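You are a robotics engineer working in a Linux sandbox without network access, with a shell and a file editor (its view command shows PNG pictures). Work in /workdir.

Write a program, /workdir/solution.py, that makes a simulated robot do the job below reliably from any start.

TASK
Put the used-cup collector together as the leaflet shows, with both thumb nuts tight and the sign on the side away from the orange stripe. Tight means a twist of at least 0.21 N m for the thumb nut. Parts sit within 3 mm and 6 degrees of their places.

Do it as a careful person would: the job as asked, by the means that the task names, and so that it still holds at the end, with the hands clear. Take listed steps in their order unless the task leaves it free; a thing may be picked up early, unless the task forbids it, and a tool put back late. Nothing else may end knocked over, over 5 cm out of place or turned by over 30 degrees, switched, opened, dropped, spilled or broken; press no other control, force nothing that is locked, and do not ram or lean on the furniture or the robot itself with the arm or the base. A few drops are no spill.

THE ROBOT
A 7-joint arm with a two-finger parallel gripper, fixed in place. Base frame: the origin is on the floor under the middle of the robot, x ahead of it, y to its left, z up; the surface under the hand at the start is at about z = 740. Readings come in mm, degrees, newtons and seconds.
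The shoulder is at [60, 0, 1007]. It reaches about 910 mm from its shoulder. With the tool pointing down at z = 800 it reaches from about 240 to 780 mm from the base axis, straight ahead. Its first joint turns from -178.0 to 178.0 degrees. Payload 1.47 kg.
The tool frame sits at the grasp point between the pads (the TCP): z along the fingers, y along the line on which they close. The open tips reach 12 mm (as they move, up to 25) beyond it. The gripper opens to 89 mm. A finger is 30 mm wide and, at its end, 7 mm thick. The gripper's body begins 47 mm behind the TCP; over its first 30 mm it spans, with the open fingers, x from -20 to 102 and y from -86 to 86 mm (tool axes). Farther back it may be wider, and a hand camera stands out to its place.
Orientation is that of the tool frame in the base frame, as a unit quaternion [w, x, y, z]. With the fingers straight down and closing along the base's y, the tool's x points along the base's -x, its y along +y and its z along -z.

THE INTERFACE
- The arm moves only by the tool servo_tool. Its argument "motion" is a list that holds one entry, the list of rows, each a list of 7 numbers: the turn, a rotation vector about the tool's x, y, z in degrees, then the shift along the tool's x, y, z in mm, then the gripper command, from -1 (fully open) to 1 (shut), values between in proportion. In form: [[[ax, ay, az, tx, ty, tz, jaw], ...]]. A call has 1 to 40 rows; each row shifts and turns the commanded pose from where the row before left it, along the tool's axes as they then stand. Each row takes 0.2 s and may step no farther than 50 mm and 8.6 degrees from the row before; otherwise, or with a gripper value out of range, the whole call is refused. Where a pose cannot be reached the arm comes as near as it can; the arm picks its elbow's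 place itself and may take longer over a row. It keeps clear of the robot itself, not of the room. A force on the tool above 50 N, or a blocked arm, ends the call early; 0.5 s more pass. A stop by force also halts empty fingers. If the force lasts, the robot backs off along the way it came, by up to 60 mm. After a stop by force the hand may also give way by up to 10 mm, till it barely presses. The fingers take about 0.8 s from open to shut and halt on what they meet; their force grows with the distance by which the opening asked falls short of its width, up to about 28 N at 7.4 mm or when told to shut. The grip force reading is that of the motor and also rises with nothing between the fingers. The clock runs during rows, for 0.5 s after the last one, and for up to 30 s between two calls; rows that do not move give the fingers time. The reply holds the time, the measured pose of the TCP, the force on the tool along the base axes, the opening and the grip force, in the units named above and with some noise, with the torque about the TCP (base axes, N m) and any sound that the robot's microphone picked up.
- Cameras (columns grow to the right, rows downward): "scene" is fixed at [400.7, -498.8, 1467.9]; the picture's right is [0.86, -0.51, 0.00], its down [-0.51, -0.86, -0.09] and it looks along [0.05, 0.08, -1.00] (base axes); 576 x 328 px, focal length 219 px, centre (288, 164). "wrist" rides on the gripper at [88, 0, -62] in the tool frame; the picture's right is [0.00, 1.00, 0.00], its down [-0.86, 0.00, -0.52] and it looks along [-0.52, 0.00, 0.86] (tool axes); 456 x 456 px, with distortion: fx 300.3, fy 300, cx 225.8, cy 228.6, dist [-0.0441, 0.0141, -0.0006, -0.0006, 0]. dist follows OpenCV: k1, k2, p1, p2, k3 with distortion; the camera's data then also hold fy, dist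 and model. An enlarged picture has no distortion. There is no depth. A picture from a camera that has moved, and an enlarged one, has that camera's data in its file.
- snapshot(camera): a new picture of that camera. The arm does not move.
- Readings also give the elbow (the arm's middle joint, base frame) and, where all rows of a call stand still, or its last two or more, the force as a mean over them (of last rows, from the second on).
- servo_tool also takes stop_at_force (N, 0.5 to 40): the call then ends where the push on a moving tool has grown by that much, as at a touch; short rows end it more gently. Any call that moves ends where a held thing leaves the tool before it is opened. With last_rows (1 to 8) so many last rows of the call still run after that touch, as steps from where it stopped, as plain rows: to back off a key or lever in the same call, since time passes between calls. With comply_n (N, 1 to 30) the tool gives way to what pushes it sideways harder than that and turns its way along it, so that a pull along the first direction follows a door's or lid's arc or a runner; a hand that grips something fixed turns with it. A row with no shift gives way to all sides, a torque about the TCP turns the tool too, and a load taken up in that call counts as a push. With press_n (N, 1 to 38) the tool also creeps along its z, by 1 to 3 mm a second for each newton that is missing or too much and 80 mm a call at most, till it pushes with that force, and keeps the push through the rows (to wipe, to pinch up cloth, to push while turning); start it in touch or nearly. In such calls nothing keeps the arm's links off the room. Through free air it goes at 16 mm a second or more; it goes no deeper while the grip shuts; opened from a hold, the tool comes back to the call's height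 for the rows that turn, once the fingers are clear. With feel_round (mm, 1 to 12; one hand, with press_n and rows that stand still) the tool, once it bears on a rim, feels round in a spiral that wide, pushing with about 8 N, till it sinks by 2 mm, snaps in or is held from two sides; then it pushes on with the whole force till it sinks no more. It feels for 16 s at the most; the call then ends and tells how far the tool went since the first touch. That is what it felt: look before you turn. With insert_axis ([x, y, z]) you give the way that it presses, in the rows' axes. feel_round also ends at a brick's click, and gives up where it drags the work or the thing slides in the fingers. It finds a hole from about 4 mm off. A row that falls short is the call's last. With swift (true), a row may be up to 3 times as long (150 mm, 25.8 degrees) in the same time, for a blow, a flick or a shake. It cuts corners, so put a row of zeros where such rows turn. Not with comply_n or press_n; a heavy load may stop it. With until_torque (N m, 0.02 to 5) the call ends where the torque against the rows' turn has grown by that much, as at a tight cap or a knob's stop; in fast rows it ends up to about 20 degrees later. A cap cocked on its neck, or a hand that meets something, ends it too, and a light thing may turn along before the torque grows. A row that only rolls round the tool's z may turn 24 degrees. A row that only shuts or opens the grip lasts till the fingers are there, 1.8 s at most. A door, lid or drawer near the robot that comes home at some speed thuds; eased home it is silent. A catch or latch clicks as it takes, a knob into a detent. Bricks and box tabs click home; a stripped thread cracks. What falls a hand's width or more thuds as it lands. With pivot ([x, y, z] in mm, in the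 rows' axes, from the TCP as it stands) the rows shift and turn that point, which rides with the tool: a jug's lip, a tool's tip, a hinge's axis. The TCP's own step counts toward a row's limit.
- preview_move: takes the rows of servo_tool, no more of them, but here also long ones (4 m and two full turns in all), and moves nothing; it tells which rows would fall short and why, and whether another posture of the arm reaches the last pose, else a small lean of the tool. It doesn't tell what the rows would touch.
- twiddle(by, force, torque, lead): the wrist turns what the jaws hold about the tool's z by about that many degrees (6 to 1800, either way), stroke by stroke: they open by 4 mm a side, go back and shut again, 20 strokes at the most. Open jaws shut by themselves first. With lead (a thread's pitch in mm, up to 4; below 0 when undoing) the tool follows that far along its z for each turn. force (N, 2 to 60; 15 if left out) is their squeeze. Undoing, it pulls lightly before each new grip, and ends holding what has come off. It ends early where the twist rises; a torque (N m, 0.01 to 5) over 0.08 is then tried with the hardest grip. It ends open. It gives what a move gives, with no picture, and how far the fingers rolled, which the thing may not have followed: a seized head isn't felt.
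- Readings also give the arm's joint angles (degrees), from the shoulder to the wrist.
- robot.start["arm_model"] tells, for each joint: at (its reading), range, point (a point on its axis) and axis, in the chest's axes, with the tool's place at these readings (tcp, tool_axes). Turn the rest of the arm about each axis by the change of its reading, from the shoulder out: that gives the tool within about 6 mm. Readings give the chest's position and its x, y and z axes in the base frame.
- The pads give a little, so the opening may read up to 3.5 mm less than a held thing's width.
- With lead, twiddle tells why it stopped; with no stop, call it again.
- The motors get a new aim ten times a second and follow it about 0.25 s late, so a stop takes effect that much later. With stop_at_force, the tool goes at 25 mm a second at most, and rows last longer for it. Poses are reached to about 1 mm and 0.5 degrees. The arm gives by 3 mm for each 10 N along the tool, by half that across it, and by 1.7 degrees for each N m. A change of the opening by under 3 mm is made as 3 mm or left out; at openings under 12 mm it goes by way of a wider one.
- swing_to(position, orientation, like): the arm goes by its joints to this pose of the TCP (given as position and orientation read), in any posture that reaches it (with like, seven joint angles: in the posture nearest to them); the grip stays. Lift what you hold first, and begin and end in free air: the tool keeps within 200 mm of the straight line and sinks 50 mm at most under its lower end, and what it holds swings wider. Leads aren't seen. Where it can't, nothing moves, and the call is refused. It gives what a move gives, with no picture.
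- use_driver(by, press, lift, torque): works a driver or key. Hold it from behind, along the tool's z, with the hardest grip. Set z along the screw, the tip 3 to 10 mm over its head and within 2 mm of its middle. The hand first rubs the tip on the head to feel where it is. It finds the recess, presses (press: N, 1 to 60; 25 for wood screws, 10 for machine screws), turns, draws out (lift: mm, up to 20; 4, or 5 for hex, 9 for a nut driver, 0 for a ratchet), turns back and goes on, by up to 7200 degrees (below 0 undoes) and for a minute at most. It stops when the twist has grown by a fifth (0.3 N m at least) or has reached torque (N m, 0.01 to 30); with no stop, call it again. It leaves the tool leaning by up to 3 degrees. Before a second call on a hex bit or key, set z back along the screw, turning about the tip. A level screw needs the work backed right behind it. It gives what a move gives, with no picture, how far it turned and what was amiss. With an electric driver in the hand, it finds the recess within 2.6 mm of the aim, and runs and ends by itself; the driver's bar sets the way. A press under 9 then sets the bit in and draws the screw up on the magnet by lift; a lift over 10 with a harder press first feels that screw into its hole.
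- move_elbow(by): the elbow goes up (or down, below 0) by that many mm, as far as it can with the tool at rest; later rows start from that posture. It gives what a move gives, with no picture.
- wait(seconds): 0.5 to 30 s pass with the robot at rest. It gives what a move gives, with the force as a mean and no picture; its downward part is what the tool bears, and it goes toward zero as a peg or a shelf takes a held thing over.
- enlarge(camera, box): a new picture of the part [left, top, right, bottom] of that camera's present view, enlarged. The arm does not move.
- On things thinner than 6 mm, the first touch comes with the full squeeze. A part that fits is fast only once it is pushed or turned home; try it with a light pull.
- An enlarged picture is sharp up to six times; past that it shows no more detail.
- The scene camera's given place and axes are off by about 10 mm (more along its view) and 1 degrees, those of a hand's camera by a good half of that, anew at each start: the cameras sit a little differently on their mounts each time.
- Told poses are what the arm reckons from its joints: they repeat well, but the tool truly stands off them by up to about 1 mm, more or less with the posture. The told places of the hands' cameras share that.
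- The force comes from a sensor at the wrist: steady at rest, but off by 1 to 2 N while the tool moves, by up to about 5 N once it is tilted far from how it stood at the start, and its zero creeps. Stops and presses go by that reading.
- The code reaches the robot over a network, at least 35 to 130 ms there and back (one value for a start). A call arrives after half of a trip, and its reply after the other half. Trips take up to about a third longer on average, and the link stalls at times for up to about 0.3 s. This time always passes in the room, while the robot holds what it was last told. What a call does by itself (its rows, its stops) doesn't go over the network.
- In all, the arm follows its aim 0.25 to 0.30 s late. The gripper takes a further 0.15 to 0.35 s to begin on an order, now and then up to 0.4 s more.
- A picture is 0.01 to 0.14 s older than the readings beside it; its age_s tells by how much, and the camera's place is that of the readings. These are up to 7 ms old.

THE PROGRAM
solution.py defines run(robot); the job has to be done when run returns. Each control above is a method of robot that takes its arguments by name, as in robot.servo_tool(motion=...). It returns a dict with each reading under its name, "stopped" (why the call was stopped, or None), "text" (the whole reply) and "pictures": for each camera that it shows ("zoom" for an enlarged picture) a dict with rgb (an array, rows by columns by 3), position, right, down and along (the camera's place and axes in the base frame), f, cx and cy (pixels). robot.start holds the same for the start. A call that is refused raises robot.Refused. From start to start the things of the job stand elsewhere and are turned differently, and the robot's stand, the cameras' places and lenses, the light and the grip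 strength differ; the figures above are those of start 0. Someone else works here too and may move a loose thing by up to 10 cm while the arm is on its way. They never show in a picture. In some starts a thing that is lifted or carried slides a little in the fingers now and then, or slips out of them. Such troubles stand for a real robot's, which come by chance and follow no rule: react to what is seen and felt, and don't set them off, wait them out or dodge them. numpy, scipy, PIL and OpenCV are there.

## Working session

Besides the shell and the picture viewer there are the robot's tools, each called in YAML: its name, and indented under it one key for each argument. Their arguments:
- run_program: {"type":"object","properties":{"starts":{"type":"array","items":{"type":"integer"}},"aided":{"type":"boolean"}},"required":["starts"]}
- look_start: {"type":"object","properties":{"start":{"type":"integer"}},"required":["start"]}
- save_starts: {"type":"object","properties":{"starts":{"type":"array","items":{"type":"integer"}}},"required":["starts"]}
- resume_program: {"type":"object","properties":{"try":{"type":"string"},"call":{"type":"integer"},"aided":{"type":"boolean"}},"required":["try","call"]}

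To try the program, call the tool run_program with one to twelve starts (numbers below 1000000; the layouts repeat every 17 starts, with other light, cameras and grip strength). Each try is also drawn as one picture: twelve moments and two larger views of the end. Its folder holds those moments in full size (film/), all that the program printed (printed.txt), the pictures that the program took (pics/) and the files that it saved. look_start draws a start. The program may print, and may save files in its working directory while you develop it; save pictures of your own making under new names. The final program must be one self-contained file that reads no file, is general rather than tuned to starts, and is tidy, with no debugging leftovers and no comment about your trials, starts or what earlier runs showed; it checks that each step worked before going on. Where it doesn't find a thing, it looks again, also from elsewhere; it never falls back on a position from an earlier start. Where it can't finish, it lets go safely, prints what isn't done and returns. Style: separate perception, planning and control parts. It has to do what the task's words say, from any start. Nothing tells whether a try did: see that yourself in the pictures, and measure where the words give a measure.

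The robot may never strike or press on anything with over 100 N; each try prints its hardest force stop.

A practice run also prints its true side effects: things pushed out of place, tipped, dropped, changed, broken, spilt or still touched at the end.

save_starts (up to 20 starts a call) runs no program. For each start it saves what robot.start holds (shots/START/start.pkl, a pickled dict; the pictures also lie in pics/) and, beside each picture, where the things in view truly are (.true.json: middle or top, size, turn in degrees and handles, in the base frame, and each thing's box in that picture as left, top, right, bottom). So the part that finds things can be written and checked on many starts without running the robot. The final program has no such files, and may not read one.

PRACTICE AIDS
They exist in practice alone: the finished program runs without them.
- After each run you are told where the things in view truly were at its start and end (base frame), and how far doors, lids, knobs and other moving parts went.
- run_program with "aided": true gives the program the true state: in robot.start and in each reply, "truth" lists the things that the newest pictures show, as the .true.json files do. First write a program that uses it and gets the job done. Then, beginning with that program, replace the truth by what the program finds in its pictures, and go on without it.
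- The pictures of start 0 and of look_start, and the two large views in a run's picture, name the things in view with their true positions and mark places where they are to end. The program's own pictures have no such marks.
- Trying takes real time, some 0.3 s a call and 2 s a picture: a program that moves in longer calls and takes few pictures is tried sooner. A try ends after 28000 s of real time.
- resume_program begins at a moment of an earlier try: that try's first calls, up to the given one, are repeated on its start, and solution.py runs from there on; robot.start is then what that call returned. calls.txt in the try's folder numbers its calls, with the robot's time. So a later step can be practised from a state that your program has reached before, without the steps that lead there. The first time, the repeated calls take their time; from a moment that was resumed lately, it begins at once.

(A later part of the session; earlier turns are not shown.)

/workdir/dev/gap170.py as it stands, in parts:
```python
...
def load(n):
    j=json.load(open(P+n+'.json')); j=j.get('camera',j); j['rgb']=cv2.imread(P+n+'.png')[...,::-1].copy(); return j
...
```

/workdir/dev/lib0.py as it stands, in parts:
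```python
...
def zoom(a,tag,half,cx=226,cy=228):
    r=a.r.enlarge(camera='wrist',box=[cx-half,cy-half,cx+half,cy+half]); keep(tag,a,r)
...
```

```bash
cd /workdir; md5sum solution.py dev/final_solution.py runs/057_start207/solution.py runs/057_start233/solution.py; python - <<'EOF'
import numpy as np, cv2, glob
# base xy, outward bearing, then plate, tube, tube, funnel, strainer, sign, nut, nut (true end middles of run 057)
E={207:((509,-150),0,[(510,-150,895),(510,-69,819),(510,-232,819),(510,-150,903),(511,-150,939),(556,-151,945),(510,-3,897),(509,-297,897)]),
208:((396,-396),-45,[(396,-397,895),(454,-338,819),(338,-454,819),(396,-397,903),(396,-397,939),(427,-427,945),(500,-292,898),(292,-500,897)]),
209:((460,-50),0,[(461,-50,895),(460,32,819),(459,-132,819),(461,-49,903),(461,-50,939),(506,-50,945),(460,97,897),(460,-197,897)]),
210:((560,50),0,[(560,50,895),(560,132,819),(560,-32,819),(560,50,903),(560,50,939),(603,50,945),(560,197,897),(560,-97,897)]),
211:((460,50),0,[(460,51,895),(460,132,819),(460,-32,819),(460,52,903),(460,51,939),(505,51,945),(460,197,897),(460,-97,897)]),
212:((325,-396),-45,[(325,-396,895),(383,-338,819),(266,-453,819),(325,-396,903),(325,-397,939),(357,-428,945),(429,-292,897),(221,-500,897)]),
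213:((431,-360),-45,[(431,-361,895),(489,-303,819),(373,-419,819),(432,-362,903),(432,-362,939),(463,-393,945),(535,-256,897),(327,-465,897)]),
214:((431,-360),-45,[(431,-360,895),(489,-303,819),(373,-418,819),(432,-360,903),(431,-360,939),(463,-392,945),(535,-257,897),(327,-464,897)]),
215:((360,-361),-45,[(361,-360,895),(419,-303,819),(302,-418,819),(361,-361,903),(361,-361,939),(393,-393,945),(464,-257,897),(256,-464,897)]),
233:((460,-50),0,[(460,-50,895),(459,33,819),(460,-131,819),(460,-50,903),(460,-50,939),(504,-50,945),(460,97,897),(460,-197,897)])}
N=np.array([(0,0,895),(0,82,819),(0,-82,819),(0,0,903),(0,0,939),(45,0,945),(0,147,897),(0,-147,897)])
for s,(b,a,P) in E.items():
    c,n=np.cos(np.radians(a)),np.sin(np.radians(a)); R=np.array([[c,-n,0],[n,c,0],[0,0,1]])
    print(s,np.linalg.norm((np.array(P)-[*b,0])@R-N,axis=1).round(1))
ims=[]
for s in E:
    d=f'runs/057_start{s}'
    a=cv2.resize(cv2.imread(sorted(glob.glob(d+'/film/*.png'))[-1]),(400,250))
    cv2.putText(a,str(s),(4,26),0,.8,(0,255,255),2)
    p=sorted(glob.glob(d+'/pics/*.png'),key=lambda f:int(f.split('/')[-1].split('_')[0]))[-1]
    ims.append(np.vstack([a,cv2.resize(cv2.imread(p),(400,400))]))
cv2.imwrite('dev/ends.png',np.vstack([np.hstack(ims[:5]),np.hstack(ims[5:])]))
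EOF
```

```text
34cb438401a89450d17fdc12d6a84798  solution.py
34cb438401a89450d17fdc12d6a84798  dev/final_solution.py
34cb438401a89450d17fdc12d6a84798  runs/057_start207/solution.py
34cb438401a89450d17fdc12d6a84798  runs/057_start233/solution.py
207 [1.  1.4 1.  1.  2.  2.2 1.  0. ]
208 [1.  0.  0.  1.  1.  1.2 1.  0.1]
209 [1.  0.  1.  1.4 1.  1.  0.  0. ]
210 [0. 0. 0. 0. 0. 2. 0. 0.]
211 [1. 0. 0. 2. 1. 1. 0. 0.]
212 [0.  0.  1.4 0.  1.  0.3 0.1 0.1]
213 [1.  1.  1.  2.2 2.2 1.2 0.1 1.1]
214 [0.  1.  0.  1.  0.  0.3 0.9 0.1]
215 [1.4 1.  1.  1.  1.  1.2 0.1 0.9]
233 [0.  1.4 1.  0.  0.  1.  0.  0. ]
```

View /workdir/dev/ends.png

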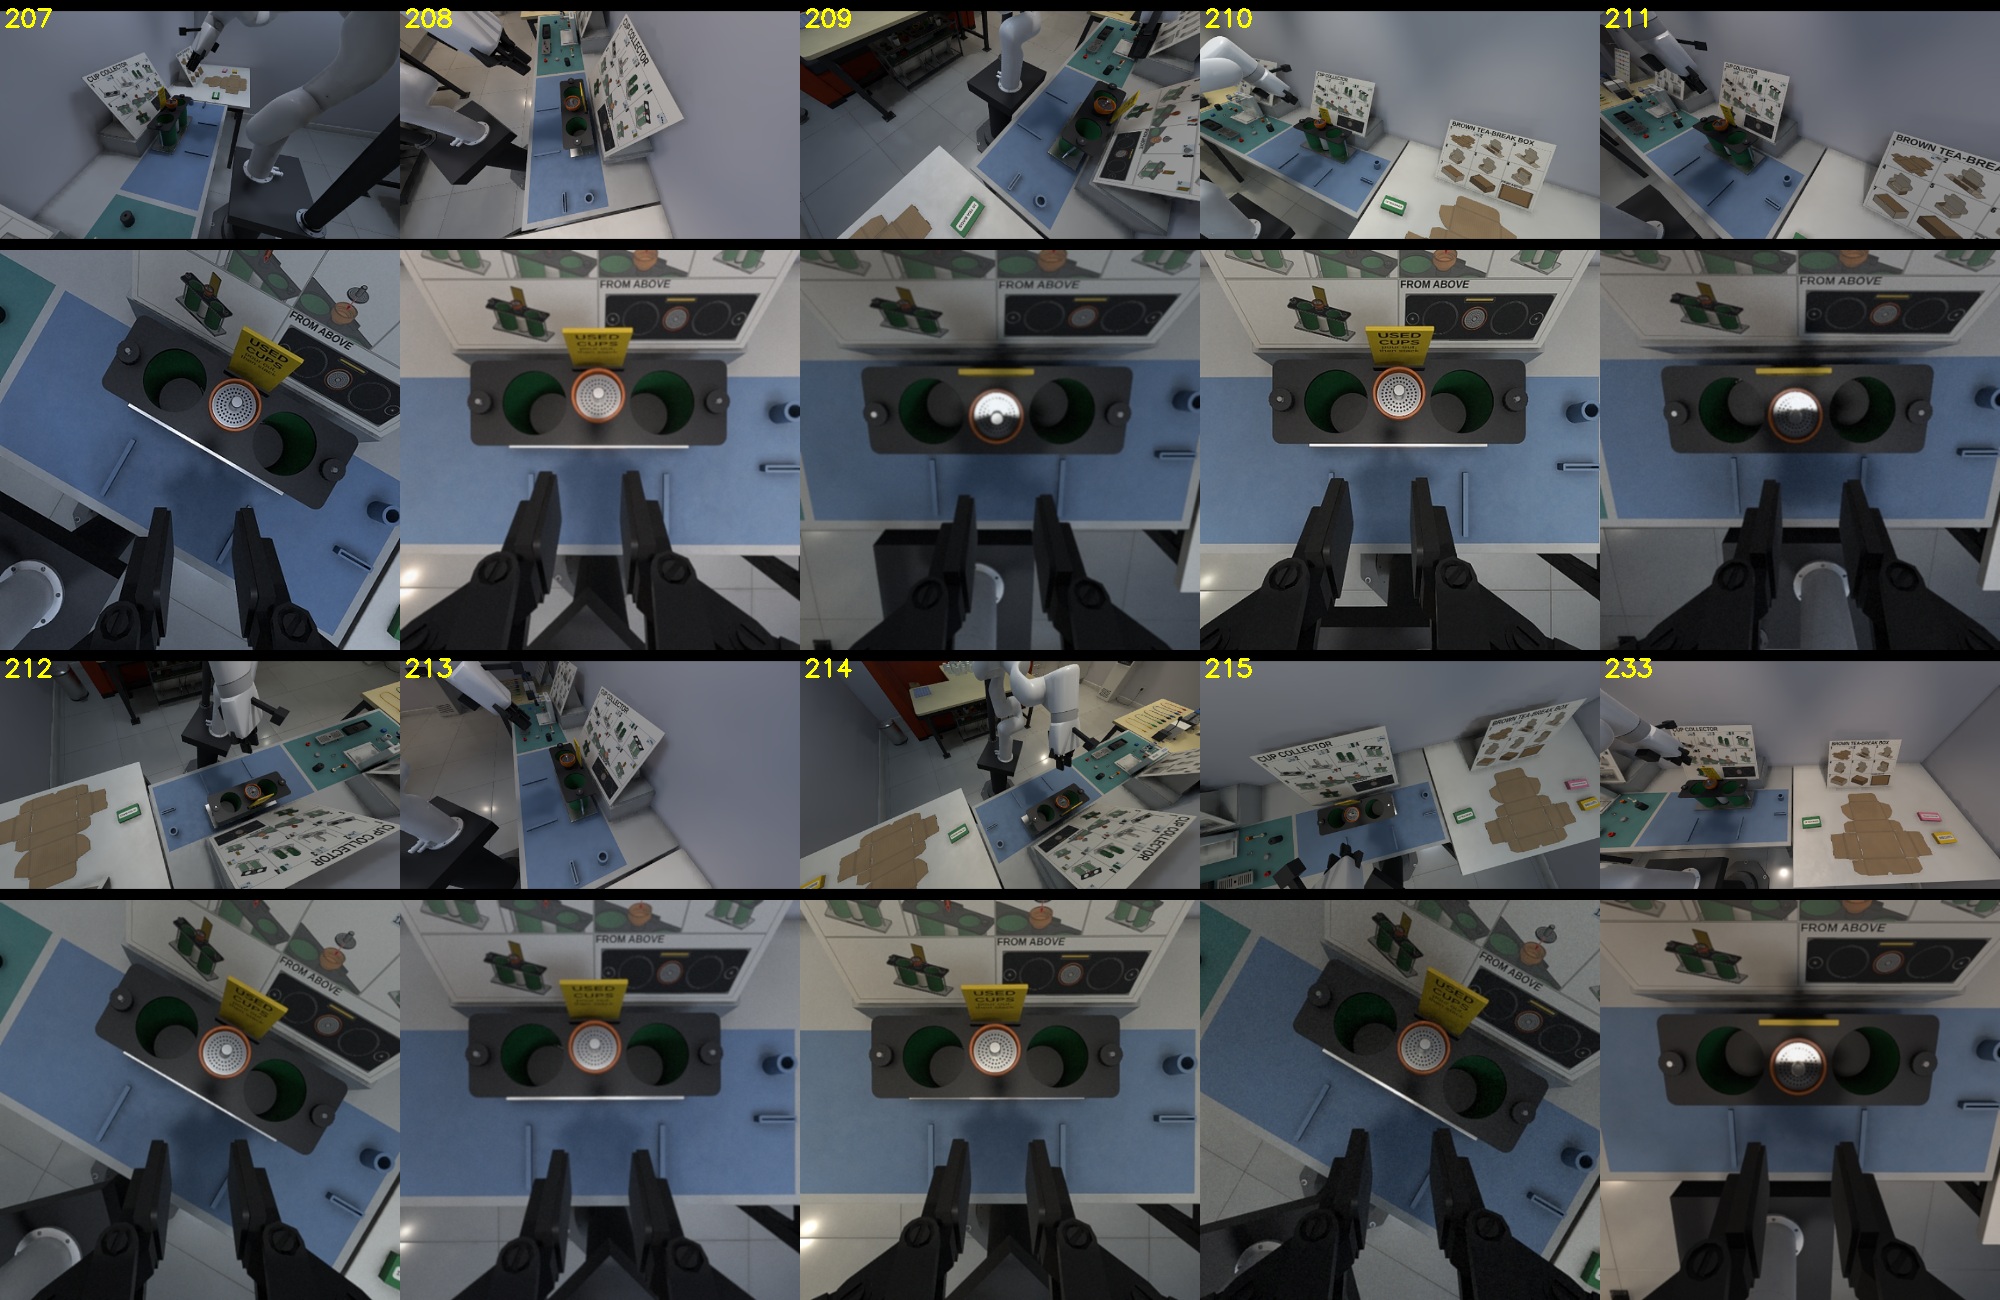

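View /workdir/runs/057_start208/film.png

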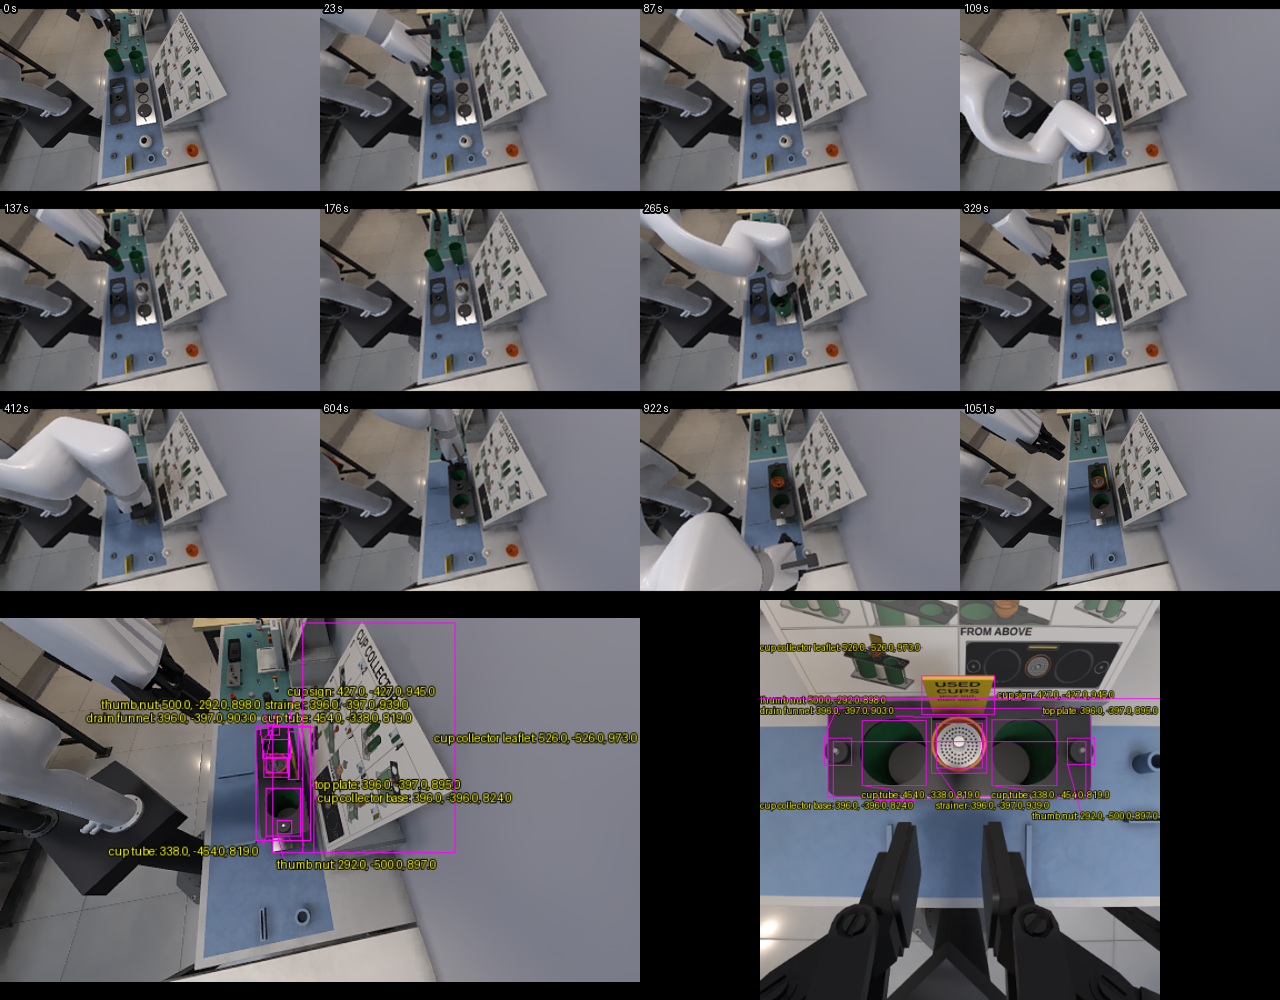

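```bash
cd /workdir; python - <<'EOF'
import numpy as np, cv2, glob, json
B={207:(510,-150),208:(396,-396),209:(460,-50),210:(560,50),211:(460,50),212:(325,-396),213:(431,-360),214:(431,-360),215:(360,-361),233:(460,-50)}
ims=[]
for s,b in B.items():
    fs=sorted(glob.glob(f'runs/057_start{s}/pics/*zoom.json'),key=lambda f:int(f.split('/')[-1].split('_')[0]))[:16]
    out=np.array([1.,0]) if b[0]>450 else np.array([1,-1])/2**.5
    def score(f):
        j=json.load(open(f)); return (np.array(j['along'][:2])@out>.3)*(-j['along'][2]<.85)*int(f.split('/')[-1].split('_')[0])
    f=max(fs,key=score); j=json.load(open(f))
    print(s,f.split('/')[-1],'camera is %.0f mm on the robot side of the base'%(-(np.array(j['position'][:2])-b)@out))
    a=(255*(cv2.resize(cv2.imread(f[:-4]+'png'),(300,300))/255.)**.7).astype(np.uint8); cv2.putText(a,str(s),(4,24),0,.7,(0,255,255),2); ims.append(a)
cv2.imwrite('dev/stripes.png',np.vstack([np.hstack(ims[:5]),np.hstack(ims[5:])]))
EOF
rm -rf __pycache__; md5sum solution.py
```

```text
207 051_zoom.json camera is 225 mm on the robot side of the base
208 051_zoom.json camera is 222 mm on the robot side of the base
209 067_zoom.json camera is 222 mm on the robot side of the base
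210 051_zoom.json camera is 224 mm on the robot side of the base
211 056_zoom.json camera is 224 mm on the robot side of the base
212 051_zoom.json camera is 221 mm on the robot side of the base
213 051_zoom.json camera is 223 mm on the robot side of the base
214 058_zoom.json camera is 225 mm on the robot side of the base
215 059_zoom.json camera is 221 mm on the robot side of the base
233 059_zoom.json camera is 222 mm on the robot side of the base
34cb438401a89450d17fdc12d6a84798  solution.py
```

View /workdir/dev/stripes.png

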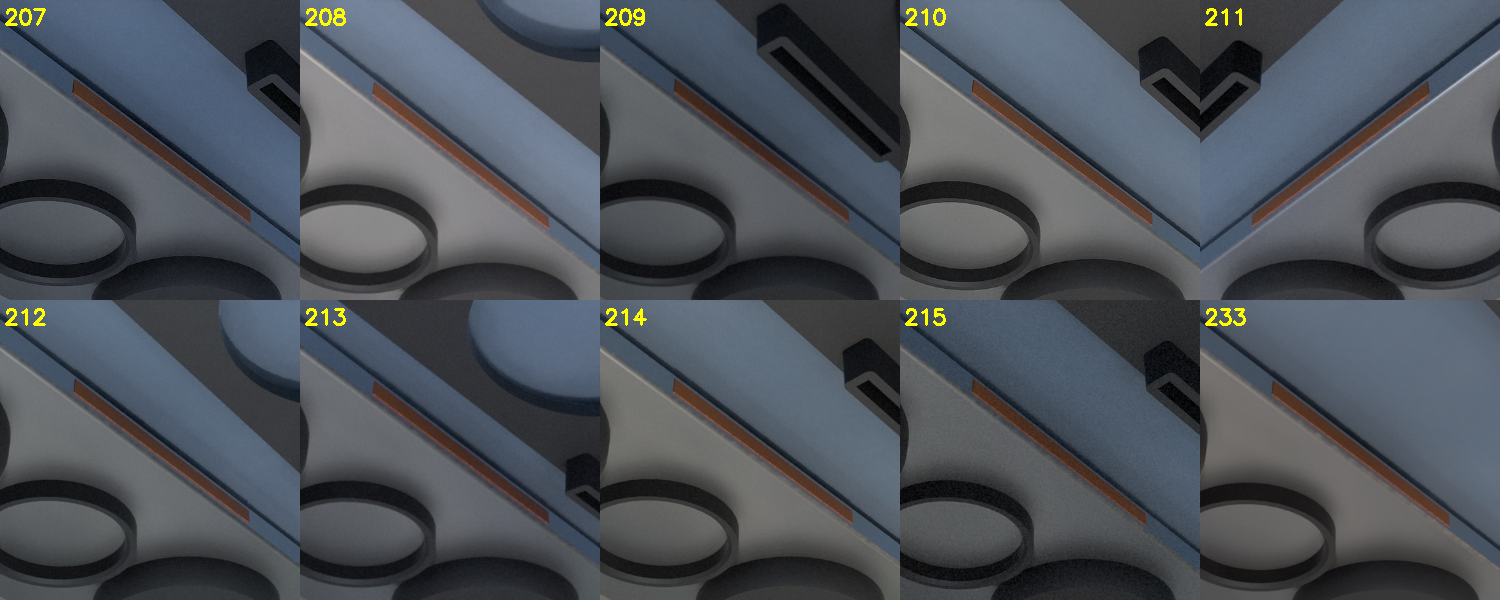

